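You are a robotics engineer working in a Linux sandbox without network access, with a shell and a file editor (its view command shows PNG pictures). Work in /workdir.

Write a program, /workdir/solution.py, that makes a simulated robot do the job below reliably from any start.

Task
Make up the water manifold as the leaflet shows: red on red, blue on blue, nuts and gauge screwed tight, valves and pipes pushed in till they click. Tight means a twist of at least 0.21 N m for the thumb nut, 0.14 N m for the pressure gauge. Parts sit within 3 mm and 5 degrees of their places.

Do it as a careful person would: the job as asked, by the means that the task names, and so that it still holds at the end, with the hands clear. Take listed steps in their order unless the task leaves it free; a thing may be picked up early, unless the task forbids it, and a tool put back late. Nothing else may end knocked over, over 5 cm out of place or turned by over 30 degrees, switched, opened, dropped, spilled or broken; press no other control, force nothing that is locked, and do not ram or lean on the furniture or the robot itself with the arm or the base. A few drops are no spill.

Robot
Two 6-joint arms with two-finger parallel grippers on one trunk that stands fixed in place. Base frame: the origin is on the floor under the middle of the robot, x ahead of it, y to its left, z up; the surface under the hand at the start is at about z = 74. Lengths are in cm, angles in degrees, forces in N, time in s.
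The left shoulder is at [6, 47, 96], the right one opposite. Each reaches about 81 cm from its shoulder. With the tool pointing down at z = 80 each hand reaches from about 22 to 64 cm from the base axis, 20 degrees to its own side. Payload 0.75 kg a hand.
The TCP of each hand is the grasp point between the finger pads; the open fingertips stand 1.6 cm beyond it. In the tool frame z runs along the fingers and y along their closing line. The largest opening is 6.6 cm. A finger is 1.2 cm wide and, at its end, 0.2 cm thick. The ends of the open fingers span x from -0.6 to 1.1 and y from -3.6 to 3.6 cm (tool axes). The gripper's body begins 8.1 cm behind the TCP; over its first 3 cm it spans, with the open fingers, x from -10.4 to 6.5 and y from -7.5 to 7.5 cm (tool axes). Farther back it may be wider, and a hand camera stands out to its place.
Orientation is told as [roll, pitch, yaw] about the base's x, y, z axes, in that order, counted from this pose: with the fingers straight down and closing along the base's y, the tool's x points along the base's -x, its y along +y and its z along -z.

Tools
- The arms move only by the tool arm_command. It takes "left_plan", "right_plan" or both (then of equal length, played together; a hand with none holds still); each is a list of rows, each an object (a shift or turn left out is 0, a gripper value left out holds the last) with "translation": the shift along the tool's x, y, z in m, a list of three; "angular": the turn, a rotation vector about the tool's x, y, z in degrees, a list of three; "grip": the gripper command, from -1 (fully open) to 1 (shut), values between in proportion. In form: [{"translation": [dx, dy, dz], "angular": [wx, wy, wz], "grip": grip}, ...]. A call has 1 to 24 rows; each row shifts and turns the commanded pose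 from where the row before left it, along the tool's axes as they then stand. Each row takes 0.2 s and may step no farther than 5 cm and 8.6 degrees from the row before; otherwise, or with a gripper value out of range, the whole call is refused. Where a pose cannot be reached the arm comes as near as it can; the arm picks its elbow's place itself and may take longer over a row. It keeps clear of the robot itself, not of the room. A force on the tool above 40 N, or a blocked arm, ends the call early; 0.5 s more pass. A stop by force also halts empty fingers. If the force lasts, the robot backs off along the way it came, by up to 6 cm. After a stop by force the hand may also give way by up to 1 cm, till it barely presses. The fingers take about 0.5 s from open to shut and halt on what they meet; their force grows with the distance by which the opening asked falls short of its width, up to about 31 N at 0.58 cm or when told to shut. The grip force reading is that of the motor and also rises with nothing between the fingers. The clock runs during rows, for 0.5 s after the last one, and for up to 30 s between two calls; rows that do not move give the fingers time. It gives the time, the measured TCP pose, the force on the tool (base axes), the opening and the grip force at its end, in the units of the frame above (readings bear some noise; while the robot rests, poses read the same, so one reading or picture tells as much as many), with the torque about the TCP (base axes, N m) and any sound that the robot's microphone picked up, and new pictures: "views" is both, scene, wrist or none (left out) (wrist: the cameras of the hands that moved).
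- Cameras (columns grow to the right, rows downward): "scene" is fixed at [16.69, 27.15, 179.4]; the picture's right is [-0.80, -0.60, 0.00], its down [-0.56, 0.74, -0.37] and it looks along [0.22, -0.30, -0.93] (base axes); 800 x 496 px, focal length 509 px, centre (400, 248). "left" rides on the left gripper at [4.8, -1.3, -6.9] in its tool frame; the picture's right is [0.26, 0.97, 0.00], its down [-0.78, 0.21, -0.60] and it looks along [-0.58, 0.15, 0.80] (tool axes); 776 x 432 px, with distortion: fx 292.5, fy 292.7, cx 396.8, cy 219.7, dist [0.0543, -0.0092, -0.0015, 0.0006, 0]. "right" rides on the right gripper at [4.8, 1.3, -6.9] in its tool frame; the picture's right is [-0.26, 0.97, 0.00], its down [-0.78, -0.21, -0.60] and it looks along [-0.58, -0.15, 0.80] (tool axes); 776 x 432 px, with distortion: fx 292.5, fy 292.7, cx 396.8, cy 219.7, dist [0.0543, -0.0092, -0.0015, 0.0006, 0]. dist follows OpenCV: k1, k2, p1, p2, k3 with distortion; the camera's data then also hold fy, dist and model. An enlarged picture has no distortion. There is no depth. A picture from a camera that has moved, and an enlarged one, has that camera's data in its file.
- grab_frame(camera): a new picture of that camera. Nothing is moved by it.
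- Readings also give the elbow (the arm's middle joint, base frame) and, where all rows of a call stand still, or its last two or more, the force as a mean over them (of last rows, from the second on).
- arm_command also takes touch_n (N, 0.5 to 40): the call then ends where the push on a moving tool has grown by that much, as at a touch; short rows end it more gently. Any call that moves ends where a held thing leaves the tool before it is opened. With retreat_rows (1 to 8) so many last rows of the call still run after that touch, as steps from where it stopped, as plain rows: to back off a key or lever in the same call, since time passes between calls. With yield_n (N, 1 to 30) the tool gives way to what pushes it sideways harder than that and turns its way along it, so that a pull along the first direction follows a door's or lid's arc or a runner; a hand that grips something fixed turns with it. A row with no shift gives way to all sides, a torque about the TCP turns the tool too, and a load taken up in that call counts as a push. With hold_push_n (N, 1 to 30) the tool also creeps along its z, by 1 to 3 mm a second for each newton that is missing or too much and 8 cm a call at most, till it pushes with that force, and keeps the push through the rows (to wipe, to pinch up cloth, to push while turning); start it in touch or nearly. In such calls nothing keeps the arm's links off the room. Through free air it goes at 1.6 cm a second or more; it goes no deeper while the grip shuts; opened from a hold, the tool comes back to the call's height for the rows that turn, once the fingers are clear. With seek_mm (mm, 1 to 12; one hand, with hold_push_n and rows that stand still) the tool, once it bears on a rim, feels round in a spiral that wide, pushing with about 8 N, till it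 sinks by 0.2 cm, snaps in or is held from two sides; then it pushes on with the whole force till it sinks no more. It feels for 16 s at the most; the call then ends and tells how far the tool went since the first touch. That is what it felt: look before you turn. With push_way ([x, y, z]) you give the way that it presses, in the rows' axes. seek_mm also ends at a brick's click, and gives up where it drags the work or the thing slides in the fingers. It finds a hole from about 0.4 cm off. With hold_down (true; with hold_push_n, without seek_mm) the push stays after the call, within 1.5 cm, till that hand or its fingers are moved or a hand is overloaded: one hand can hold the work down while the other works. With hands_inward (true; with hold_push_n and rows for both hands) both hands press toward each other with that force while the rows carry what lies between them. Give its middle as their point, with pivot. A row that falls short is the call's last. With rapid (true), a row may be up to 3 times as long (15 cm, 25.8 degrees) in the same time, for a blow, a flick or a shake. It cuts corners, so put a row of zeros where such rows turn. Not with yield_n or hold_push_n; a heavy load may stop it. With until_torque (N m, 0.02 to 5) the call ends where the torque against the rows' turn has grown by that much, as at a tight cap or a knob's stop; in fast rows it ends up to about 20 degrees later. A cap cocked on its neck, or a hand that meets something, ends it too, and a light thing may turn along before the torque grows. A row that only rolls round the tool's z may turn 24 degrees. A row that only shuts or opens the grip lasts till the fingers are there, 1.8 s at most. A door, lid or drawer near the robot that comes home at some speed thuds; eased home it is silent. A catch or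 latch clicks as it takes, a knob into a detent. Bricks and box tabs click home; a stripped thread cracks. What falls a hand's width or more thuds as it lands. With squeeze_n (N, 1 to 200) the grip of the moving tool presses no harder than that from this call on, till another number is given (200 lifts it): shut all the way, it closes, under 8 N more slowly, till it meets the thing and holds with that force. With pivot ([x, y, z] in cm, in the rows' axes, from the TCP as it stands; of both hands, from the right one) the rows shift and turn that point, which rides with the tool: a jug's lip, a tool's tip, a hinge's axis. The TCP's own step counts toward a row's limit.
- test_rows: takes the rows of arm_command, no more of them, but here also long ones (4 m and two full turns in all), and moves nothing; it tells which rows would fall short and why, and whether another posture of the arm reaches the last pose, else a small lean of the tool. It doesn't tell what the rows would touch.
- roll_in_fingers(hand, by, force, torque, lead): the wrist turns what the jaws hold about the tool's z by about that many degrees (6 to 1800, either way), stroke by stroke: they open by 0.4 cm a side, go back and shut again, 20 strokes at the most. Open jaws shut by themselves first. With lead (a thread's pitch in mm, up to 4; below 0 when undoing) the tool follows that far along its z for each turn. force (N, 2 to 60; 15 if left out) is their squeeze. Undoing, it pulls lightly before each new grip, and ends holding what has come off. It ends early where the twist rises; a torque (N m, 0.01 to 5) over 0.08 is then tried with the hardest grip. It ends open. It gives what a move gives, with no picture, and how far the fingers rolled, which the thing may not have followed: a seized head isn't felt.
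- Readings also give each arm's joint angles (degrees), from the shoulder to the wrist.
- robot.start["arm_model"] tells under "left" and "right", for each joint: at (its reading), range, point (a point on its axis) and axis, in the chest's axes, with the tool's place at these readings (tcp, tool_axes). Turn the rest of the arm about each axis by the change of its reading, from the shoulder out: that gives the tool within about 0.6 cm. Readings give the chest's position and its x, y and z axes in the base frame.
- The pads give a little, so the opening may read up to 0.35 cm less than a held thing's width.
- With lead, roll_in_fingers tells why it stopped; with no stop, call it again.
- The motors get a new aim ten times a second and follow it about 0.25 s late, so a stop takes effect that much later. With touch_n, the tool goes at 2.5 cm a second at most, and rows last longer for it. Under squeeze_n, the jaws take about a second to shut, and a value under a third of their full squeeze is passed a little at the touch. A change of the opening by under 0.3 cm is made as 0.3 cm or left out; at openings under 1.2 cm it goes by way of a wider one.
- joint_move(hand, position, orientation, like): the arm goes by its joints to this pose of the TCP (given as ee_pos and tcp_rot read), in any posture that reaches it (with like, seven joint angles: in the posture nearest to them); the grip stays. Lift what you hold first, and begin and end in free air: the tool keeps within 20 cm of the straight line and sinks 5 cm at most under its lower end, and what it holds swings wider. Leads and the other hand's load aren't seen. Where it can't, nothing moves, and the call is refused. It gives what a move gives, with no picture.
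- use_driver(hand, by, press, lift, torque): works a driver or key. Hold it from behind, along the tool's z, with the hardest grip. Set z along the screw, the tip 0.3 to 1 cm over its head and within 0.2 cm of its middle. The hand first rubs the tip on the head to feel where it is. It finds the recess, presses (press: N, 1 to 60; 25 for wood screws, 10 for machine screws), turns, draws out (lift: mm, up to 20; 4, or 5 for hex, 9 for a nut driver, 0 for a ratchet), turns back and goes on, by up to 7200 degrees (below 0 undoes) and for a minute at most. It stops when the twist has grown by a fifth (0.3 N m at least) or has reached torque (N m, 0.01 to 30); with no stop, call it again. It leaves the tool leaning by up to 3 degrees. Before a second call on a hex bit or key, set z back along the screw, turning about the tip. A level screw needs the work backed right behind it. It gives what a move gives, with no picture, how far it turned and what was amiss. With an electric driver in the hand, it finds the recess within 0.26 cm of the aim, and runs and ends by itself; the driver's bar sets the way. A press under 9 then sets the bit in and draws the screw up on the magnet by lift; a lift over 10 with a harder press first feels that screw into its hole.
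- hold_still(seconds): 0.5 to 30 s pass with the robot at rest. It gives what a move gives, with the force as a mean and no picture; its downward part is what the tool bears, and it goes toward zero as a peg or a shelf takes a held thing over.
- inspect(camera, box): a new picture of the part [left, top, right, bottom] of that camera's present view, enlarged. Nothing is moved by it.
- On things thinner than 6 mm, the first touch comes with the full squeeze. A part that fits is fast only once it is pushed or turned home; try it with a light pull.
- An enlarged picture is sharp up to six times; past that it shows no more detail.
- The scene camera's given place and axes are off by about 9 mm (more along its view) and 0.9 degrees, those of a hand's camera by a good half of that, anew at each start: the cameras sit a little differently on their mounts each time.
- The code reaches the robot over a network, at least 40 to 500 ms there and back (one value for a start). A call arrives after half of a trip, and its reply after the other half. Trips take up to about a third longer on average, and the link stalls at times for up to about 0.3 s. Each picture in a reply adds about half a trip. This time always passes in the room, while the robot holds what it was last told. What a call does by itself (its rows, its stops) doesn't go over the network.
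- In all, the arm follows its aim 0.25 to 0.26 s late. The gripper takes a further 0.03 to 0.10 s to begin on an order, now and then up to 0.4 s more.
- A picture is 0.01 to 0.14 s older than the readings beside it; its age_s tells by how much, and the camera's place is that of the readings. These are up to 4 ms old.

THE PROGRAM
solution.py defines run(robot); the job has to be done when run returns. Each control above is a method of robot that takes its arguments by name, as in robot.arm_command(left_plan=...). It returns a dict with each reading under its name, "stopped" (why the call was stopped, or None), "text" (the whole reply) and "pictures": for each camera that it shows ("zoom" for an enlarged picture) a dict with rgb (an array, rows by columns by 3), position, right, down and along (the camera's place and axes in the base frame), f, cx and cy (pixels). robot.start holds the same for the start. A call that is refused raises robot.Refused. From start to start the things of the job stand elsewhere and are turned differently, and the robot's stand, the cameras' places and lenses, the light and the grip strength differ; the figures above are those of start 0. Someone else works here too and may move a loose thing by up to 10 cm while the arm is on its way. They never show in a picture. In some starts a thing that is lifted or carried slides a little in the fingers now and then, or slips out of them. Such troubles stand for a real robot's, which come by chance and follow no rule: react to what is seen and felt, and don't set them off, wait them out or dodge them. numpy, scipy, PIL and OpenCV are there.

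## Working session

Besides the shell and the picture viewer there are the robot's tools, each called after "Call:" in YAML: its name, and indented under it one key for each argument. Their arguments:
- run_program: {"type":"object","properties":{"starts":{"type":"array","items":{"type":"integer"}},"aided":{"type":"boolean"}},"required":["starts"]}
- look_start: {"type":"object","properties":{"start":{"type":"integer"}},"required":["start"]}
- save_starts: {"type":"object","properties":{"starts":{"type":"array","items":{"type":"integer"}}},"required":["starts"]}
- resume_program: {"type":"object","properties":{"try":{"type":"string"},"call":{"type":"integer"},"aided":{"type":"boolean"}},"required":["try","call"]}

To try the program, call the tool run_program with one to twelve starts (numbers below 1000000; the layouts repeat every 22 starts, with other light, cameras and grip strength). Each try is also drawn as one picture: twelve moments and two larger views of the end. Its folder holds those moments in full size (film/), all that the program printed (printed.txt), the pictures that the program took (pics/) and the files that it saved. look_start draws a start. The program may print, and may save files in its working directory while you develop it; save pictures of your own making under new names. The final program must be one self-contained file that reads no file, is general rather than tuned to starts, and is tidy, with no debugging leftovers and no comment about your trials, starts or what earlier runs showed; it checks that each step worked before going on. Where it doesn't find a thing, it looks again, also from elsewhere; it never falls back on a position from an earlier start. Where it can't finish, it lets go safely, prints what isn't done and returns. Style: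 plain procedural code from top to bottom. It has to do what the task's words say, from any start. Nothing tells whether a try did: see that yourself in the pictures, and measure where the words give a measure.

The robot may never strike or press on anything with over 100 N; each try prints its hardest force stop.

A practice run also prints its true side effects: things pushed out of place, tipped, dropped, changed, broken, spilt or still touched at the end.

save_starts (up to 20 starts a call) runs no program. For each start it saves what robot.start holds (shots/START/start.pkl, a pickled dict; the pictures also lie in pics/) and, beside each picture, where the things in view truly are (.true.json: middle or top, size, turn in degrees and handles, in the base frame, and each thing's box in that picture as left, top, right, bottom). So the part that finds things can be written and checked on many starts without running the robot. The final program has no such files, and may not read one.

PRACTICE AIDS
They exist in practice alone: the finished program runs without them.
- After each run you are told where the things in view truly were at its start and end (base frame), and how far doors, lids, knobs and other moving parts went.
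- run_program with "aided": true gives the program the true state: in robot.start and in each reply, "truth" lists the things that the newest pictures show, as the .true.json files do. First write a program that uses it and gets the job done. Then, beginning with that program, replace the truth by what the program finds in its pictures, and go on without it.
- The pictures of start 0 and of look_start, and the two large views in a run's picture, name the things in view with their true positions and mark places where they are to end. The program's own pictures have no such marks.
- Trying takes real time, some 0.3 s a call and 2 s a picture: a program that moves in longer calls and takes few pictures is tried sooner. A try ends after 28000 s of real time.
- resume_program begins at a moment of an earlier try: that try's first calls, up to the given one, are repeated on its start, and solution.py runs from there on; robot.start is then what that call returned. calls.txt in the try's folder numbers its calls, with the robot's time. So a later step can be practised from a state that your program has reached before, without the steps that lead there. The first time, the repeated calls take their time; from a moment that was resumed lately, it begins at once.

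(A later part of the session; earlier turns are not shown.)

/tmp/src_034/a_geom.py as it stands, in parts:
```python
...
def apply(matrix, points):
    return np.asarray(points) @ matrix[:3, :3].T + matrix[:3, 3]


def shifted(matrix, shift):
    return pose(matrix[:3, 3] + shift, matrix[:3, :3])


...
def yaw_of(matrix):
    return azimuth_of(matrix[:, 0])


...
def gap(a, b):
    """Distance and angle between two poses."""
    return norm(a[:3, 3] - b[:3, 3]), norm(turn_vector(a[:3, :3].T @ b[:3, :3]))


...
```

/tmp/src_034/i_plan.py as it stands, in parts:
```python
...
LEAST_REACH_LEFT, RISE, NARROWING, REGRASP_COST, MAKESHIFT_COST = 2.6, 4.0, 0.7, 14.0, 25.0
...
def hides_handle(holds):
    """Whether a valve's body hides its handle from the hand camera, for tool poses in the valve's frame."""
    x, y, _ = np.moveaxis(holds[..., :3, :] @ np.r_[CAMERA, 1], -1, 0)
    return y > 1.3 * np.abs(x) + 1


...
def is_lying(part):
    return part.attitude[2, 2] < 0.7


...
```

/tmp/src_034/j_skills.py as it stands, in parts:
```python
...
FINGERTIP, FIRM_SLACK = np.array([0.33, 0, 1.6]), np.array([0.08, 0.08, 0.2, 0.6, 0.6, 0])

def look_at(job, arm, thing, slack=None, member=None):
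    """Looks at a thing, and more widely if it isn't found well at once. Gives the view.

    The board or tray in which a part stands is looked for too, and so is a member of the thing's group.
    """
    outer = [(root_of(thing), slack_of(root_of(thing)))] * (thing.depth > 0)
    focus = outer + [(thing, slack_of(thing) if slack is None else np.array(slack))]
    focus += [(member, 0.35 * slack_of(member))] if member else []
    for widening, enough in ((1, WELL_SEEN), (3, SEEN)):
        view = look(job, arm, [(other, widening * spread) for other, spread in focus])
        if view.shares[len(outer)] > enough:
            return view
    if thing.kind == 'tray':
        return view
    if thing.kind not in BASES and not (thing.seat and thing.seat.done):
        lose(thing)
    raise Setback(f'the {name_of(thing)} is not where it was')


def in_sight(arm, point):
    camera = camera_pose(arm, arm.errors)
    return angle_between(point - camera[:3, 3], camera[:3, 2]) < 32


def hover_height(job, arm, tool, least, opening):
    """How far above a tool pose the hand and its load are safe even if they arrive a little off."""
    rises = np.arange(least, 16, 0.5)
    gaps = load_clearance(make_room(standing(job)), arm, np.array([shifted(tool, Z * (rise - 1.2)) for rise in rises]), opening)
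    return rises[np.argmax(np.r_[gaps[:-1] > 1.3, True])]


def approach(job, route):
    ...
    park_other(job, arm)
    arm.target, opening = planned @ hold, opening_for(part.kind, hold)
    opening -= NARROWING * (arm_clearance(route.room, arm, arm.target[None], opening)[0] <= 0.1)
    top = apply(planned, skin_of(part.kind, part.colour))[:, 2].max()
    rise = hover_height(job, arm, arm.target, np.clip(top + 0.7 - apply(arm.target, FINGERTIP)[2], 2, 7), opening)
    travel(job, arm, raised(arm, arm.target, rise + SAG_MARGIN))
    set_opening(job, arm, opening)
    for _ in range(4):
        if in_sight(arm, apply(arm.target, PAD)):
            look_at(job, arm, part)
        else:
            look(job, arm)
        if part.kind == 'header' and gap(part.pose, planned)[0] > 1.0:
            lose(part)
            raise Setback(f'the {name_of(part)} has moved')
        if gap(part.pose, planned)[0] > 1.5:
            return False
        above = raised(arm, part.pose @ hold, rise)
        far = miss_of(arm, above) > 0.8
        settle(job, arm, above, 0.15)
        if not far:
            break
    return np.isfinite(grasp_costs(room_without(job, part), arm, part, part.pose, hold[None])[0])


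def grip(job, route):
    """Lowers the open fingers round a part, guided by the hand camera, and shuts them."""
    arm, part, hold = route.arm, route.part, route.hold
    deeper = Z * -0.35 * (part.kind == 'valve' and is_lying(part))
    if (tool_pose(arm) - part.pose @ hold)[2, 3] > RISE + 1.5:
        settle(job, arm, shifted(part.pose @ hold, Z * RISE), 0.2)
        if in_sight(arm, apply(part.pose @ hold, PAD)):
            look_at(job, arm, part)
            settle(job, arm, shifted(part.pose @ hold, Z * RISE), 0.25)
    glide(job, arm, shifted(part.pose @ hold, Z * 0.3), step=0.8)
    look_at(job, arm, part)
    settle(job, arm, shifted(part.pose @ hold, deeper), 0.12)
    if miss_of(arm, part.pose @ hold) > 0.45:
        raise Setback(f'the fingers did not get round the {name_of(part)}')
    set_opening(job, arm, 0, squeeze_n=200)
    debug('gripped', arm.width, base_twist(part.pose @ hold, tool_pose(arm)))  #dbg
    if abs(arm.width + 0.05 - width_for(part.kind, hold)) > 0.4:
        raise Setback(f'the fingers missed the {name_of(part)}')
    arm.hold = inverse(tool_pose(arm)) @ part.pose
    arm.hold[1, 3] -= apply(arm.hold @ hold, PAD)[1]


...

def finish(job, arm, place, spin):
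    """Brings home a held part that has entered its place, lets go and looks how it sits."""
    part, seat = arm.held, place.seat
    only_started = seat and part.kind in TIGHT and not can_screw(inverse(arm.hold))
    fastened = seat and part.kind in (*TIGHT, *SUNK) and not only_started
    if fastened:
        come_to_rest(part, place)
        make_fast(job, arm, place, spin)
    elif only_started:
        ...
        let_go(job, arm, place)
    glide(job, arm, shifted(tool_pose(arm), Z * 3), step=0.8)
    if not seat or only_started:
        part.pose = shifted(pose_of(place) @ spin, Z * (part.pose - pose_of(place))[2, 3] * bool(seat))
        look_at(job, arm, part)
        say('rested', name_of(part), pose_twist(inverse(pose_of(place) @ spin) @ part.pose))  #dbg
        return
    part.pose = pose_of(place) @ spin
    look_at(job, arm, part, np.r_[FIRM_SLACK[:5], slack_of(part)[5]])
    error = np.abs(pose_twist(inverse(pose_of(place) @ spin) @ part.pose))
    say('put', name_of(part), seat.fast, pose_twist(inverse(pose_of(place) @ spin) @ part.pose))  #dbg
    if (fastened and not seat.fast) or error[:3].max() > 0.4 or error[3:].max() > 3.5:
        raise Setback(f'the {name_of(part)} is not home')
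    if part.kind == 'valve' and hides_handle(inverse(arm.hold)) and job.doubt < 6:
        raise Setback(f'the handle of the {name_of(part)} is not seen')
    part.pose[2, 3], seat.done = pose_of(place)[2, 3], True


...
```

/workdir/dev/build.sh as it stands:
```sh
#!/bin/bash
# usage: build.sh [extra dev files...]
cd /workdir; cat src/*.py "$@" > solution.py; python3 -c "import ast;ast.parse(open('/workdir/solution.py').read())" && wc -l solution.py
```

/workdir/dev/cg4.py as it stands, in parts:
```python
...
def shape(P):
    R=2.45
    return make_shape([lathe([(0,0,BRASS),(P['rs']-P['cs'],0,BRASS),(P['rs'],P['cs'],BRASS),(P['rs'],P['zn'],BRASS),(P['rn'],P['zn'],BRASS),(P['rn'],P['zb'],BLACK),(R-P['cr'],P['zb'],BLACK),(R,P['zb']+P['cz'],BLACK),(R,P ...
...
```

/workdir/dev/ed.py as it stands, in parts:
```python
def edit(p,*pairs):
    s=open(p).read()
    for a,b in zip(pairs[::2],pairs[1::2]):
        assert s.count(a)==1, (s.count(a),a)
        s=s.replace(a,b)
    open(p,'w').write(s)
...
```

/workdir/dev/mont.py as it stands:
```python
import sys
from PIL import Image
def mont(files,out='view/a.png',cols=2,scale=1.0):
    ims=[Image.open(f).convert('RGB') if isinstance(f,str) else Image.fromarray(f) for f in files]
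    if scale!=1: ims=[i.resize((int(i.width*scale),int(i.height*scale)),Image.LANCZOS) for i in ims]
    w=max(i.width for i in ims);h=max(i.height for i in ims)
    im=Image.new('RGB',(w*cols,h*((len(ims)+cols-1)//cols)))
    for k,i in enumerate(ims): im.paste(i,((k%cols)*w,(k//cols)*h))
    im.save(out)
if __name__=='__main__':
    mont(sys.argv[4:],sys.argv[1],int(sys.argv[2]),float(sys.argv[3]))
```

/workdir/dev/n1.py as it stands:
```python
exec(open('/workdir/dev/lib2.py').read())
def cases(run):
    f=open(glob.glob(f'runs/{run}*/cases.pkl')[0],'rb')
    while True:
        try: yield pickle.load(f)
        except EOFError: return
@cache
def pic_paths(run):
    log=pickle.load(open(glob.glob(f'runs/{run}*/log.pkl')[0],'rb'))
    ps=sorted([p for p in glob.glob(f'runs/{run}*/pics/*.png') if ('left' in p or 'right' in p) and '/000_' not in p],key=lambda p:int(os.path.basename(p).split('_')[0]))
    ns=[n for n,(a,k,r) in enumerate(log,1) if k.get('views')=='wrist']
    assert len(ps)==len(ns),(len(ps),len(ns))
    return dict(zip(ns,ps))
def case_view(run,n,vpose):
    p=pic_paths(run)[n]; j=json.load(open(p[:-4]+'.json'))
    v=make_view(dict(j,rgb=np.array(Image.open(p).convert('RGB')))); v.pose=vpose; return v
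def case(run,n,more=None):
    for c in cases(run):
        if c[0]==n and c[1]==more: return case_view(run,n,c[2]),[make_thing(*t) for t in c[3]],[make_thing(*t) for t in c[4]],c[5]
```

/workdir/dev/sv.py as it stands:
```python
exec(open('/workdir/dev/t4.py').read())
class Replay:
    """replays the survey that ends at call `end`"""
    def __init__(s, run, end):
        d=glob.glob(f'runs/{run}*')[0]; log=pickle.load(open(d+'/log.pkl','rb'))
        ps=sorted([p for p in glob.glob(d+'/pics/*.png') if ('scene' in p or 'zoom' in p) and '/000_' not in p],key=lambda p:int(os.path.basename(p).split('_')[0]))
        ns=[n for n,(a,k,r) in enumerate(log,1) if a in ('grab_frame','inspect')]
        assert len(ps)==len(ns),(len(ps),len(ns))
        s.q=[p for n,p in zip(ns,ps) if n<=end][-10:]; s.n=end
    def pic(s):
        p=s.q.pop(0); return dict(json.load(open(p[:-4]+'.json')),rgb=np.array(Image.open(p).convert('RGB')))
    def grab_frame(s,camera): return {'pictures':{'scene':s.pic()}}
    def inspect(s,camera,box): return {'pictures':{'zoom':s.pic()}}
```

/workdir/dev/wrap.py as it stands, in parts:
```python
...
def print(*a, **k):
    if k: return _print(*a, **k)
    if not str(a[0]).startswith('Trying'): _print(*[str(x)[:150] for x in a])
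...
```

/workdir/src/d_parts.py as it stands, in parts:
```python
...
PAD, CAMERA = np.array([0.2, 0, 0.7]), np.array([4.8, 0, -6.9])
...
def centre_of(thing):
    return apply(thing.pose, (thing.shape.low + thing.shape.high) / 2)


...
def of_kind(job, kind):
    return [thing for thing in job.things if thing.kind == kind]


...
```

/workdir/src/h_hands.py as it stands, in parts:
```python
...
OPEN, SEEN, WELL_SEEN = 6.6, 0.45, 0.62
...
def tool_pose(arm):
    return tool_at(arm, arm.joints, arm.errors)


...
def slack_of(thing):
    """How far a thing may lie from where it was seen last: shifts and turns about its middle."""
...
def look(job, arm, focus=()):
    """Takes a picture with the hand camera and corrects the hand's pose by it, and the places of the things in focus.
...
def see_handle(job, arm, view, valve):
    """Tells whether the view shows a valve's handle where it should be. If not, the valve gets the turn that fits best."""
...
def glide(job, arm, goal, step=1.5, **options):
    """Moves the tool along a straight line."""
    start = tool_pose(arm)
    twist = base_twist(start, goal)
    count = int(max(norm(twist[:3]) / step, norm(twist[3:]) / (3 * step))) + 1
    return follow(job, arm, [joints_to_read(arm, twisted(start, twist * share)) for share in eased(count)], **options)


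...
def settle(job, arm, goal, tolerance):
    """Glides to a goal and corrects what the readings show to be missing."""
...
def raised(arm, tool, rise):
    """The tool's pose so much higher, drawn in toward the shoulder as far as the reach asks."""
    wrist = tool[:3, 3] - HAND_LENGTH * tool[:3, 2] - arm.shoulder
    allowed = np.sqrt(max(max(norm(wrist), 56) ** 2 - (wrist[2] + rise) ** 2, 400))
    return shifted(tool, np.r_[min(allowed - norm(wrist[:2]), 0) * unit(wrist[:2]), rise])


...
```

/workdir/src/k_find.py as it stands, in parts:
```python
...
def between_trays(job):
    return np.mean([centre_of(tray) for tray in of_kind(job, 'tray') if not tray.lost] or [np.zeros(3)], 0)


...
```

```bash
cd /workdir && grep -E "^#(58[3-9]|59[0-4]) " runs/034_start308/debug.txt | grep -vE "lag|settle" | cut -c1-150; python3 - <<'EOF'
exec(open('/workdir/dev/n1.py').read())
a=cv2.imread('runs/034_start308/v0585.jpg'); b=cv2.imread(pic_paths('034_start308')[585])
print(a.shape,b.shape)
b=cv2.resize(b,a.shape[1::-1])
cv2.imwrite('view/a.png',np.vstack([a,b]))
EOF
```

```text
#585 1144s look 832 0.76 [ 0.02 -0.   -0.03 -0.01  0.07 -0.12]
#585 1144s   focus board 515 0.66 [-0.01  0.04  0.    0.    0.   -0.01]
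#585 1144s   focus valve 132 0.23 [-0.09  0.22 -0.14  0.18 -0.05 -0.  ]
#586 1145s look 810 0.88 [ 0.03  0.03 -0.04 -0.02  0.03 -0.03]
#586 1145s   focus board 482 0.85 [-0.03 -0.    0.   -0.    0.   -0.24]
#586 1145s   focus valve 124 0.91 [-0.4   0.18 -0.04 -1.86 -0.5   0.05]
#588 1148s look 753 0.87 [ 0.03  0.04 -0.02 -0.07 -0.01 -0.05]
#588 1148s   focus board 484 0.84 [-0.02 -0.02 -0.    0.    0.    0.02]
#588 1148s   focus valve 128 0.88 [ 0.01  0.02 -0.02  0.01 -0.03  0.06]
#592 1153s press 3 [-0.09 -0.04  0.04 -0.3   0.21  0.07] [ 0.   -0.49  0.33  0.08 -0.07  0.05] [-2.7, -3.2, -4.2] 0.00
#593 1155s == arm_command stopped: None heard: snap
#593 1155s press 9 [-0.03 -0.05 -0.22 -0.39  0.41  0.2 ] [ 0.01  3.18  1.48 -0.08  0.46  0.38] [-9.0, -10.3, 15.0] 0.00
(432, 776, 3) (432, 776, 3)
```

View /workdir/view/a.png

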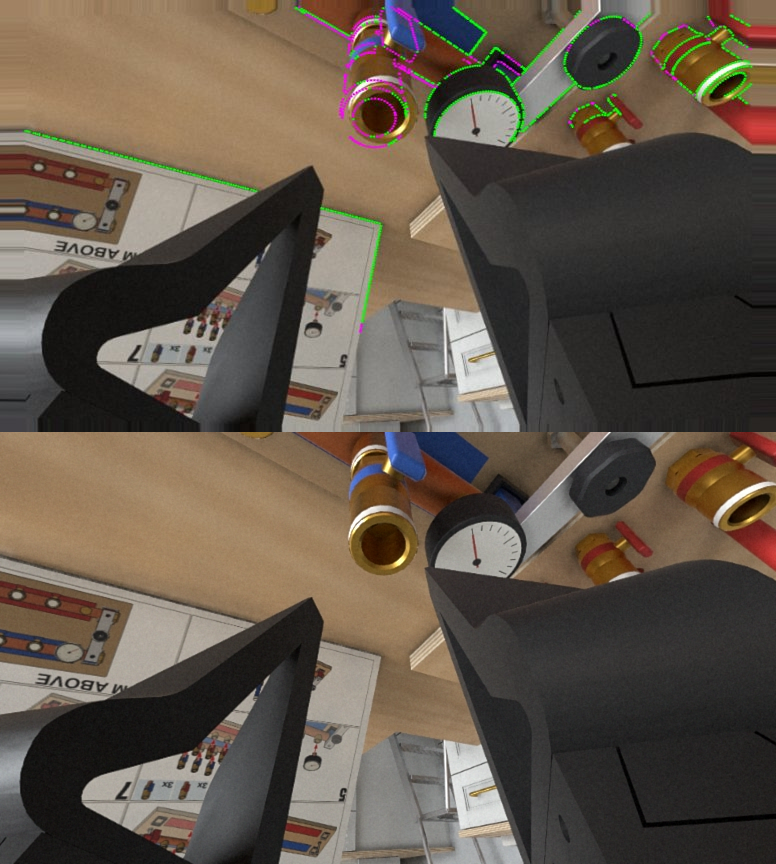

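```bash
cd /workdir && cat > /tmp/e2.py <<'EOF'
exec(open('dev/ed.py').read())
edit('src/j_skills.py',
"def look_at(job, arm, thing, slack=None, member=None):","def look_at(job, arm, thing, slack=None, member=None, may_hide=False):",
"""        if view.shares[len(outer)] > enough:
            return view
""","""        view.found = view.shares[len(outer)] > enough
        if view.found or (may_hide and view.share > SEEN and view.counts[len(outer)] < 30):
            return view
""",
"""def hover_height(""",'''def look_down_at(job, arm, part, hold):
    """Looks at a part from over its grasp, where the fingers may hide it or it may lie at the picture's edge."""
    if not in_sight(arm, apply(part.pose @ hold, PAD)):
        look(job, arm)
        return
    view = look_at(job, arm, part, may_hide=True)
    if view.found and part.kind == 'valve' and not is_lying(part):
        see_handle(job, arm, view, part)


def hover_height(''',
"""        if in_sight(arm, apply(arm.target, PAD)):
            look_at(job, arm, part)
        else:
            look(job, arm)
""","""        look_down_at(job, arm, part, hold)
""",
"        if gap(part.pose, planned)[0] > 1.5:\n","        if max(np.divide(gap(part.pose, planned), (1.5, 15))) > 1:\n",
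"""        if in_sight(arm, apply(part.pose @ hold, PAD)):
            look_at(job, arm, part)
            settle(job, arm, shifted(part.pose @ hold, Z * RISE), 0.25)
""","""        if in_sight(arm, apply(part.pose @ hold, PAD)):
            look_at(job, arm, part, may_hide=True)
            settle(job, arm, shifted(part.pose @ hold, Z * RISE), 0.25)
""",
"""def finish(job, arm, place, spin):""",'''def look_at_seated(job, arm, part):
    """Looks how a part sits in its seat, from higher and higher up till a valve's handle shows; tells whether it did."""
    for _ in range(3):
        view = look_at(job, arm, part, np.r_[FIRM_SLACK[:5], slack_of(part)[5]])
        if part.kind != 'valve' or see_handle(job, arm, view, part):
            return True
        glide(job, arm, raised(arm, tool_pose(arm), 2), step=0.8)
    return False


def finish(job, arm, place, spin):''',
"""    look_at(job, arm, part, np.r_[FIRM_SLACK[:5], slack_of(part)[5]])
    error""","""    seen = look_at_seated(job, arm, part)
    error""",
"    if part.kind == 'valve' and hides_handle(inverse(arm.hold)) and job.doubt < 6:","    if not seen and job.doubt < 6:")
EOF
python3 /tmp/e2.py && cat dev/sv2.py && time python3 dev/sv2.py 034_start309 034_start321 034_start310 034_start314 034_start315 034_start319
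```

```text
exec(open('/workdir/dev/sv.py').read())
def debug(*a):
    if a[0]=='scene fit': print('%.2f'%a[1],end=' ')
    if a[0]=='trial' and (a[2] or '-v' in sys.argv): print(a[1]+'?'*(not a[2]),'%.0f/%.0f %.2f'%(a[4],a[5],a[6]), '' if a[1].split()[-1] in BASES and '-v' not in sys.argv else a[7][:2].round(),end='| ')
ims=[];VIEW=[0];_cp=check_places
def check_places(job,view): VIEW[0]=view; _cp(job,view)
for run in [a for a in sys.argv[1:] if a[0]!='-']:
    log=pickle.load(open(f'runs/{run}/log.pkl','rb'))
    arms=[Record(shoulder=None,read=read_pose(log[1][2],n),held=None,name=n) for n in ('left','right')]
    sts=glob.glob(f'runs/{run}/state_*.pkl')
    if sts: sh=[a.shoulder for a in pickle.load(open(sts[0],'rb')).arms]
    else:
        st=pickle.load(open(f'shots/{run.split("start")[1]}/start.pkl','rb')) if os.path.exists(f'shots/{run.split("start")[1]}') else pickle.load(open('shots/0/start.pkl','rb'))
        sh=[np.add(st['chest position'],st['arm_model'][n]['point'][1]) for n in ('left','right')]
    for a,s in zip(arms,sh): a.shoulder=s
    job=Record(things=make_things(),arms=arms,seats=make_seats(),camera=None,robot=Replay(run,12),doubt=0)
    print(run[4:],end=' ')
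    try: survey(job)
    except Setback as e: print(e)
    if '-p' in sys.argv: ims.append(overlay(VIEW[0],standing(job)[1:],job.things[:1]+VIEW[0].hiding)[200:,:1600])
    print('LOST',[name_of(t) for t in job.things if t.lost],flush=True)
if ims: sheet(ims,2,900,730)
start309 board 191/262 0.41 | red tray 131/223 0.35 | blue tray 71/391 0.25 | 0.52 0.54 blue valve 17/38 0.81 [ 39. -11.]| blue valve 16/33 0.79 [ 36. -13.]| blue valve 15/37 0.75 [50. -8.]| red valve 10/22 0.83 [47. 25.]| red valve 7/14 0.77 [32. 24.]| LOST ['leaflet']
start321 board 326/231 0.95 | blue tray 189/304 0.52 | red tray 116/189 0.72 | 0.74 0.74 red valve 16/24 0.79 [35. 21.]| red valve 12/19 0.95 [49. 18.]| LOST ['leaflet']
start310 board 341/234 0.91 | blue tray 173/254 0.75 | red tray 164/190 0.82 | 0.85 0.84 leaflet 703/1596 0.84 | red valve 13/21 0.85 [29. 21.]| LOST []
start314 board 313/217 0.61 | blue tray 109/196 0.55 | red tray 63/169 0.48 | 0.81 0.82 leaflet 554/1371 0.75 | gauge 21/25 1.00 [ 73. -20.]| red valve 17/20 0.91 [38. 27.]| red valve 14/21 0.89 [61. 30.]| LOST []
start315 board 347/221 0.94 | red tray 132/188 0.71 | blue tray 106/165 0.71 | 0.80 0.80 leaflet 546/1136 0.87 | gauge 16/24 0.99 [ 69. -32.]| blue valve 13/20 0.78 [ 36. -15.]| LOST []
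start319 board 323/225 0.80 | blue tray 165/212 0.54 | red tray 95/143 0.66 | 0.87 0.87 leaflet 500/1331 0.81 | red valve 13/19 0.74 [28. 14.]| LOST []
real	2m45.356s
user	3m39.185s
sys	0m2.576s
```

```bash
cd /workdir && python3 dev/sv2.py -p -v 034_start309 034_start321 | tr '|' '\n' | grep -i leaflet; python3 - <<'EOF'
exec(open('/workdir/dev/lib2.py').read())
for run in sorted(glob.glob('runs/034_*'))+sorted(glob.glob('runs/033_*')):
    sts=sorted(glob.glob(run+'/state_*.pkl'),key=lambda p:int(p.split('_')[-1][:-4]))
    if not sts: continue
    job=pickle.load(open(sts[-1],'rb'))
    l=of_kind(job,'leaflet')[0]
    print(run[5:],l.lost,(centre_of(l)-between_trays(job))[:2].round(1),round(yaw_of(l.pose)))
EOF
```

```text
 LOST ['leaflet']
 0.74 0.74 leaflet? 618/1796 0.28 [82. -2.]
 leaflet? 574/1832 0.27 [83. -3.]
 leaflet? 580/1791 0.21 [80.  2.]
 leaflet? 579/1793 0.20 [80.  2.]
 leaflet? 512/1692 0.23 [77.  5.]
 leaflet? 466/1447 0.10 [ 82. -10.]
 LOST ['leaflet']
034_start308 False [30.1 -2.9] 2
034_start310 False [32.8 -0.1] -9
034_start313 False [31.7  6.5] -4
034_start314 False [33.5  6.9] -13
034_start315 False [34.3  3.5] -3
034_start316 False [30.5  2. ] 3
034_start319 False [31.9  8.4] -9
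034_start320 False [30.7 -3.1] -3
034_start321 True [-40.9  -1.4] 0
034_start323 False [32.1  1.5] 0
034_start327 False [32.8 -0.4] 8
033_start223 False [32.4 -2.1] -5
033_start48 False [33.  -0.6] 6
033_start49 False [31.6  6.2] -5
033_start52 False [30.6  1.4] 2
033_start53 False [34.9  0.3] -2
033_start54 False [30.3  3.4] -1
033_start58 False [33.3 -0.7] 4
033_start60 False [33.  -4.4] -15
033_start61 False [34.6 -3.8] -5
033_start62 False [35.1  0.8] -13
033_start66 False [29.8 -1.9] 4
```

View /workdir/view/a.png

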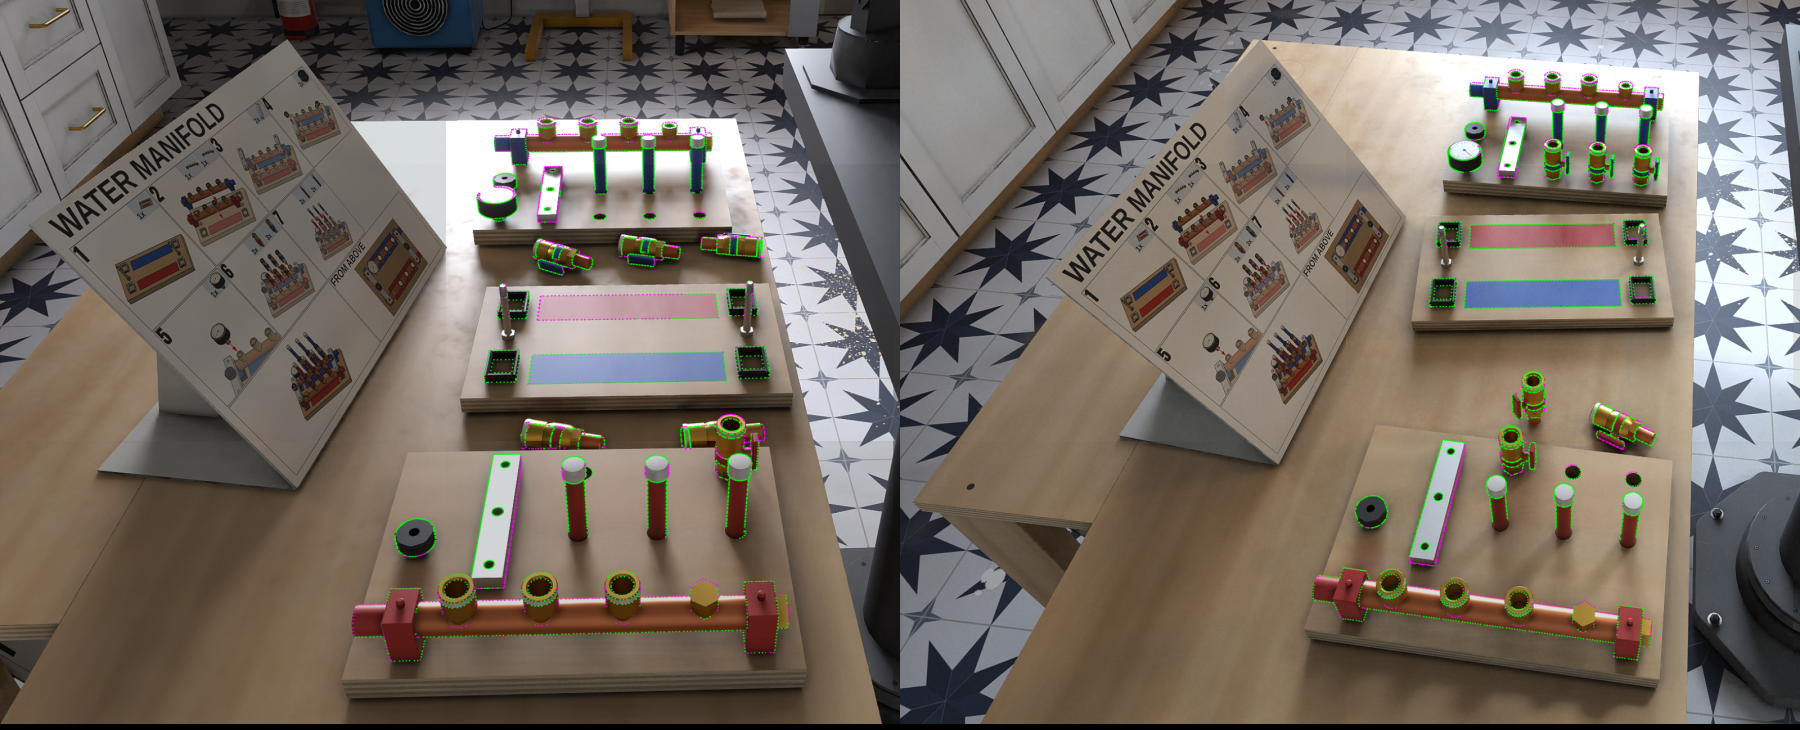

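```bash
cd /workdir && dev/build.sh dev/aid.py dev/wrap.py && rm -rf /tmp/src_035 && cp -r src /tmp/src_035 && cat dev/wrap.py && df -h /workdir | tail -1
```

```text
2730 solution.py


_run, _print = run, print
def print(*a, **k):
    if k: return _print(*a, **k)
    if not str(a[0]).startswith('Trying'): _print(*[str(x)[:150] for x in a])
def run(robot):
    p = Proxy(robot)
    try:
        _run(p)
    finally:
        pickle.dump(LOG, open('log.pkl', 'wb'))
        _print('cpu %.0f' % time.process_time(), len(SETBACKS), 'setbacks:', '; '.join(SETBACKS[:5]))
/dev/vda        252G   14G   68G  17% /
```

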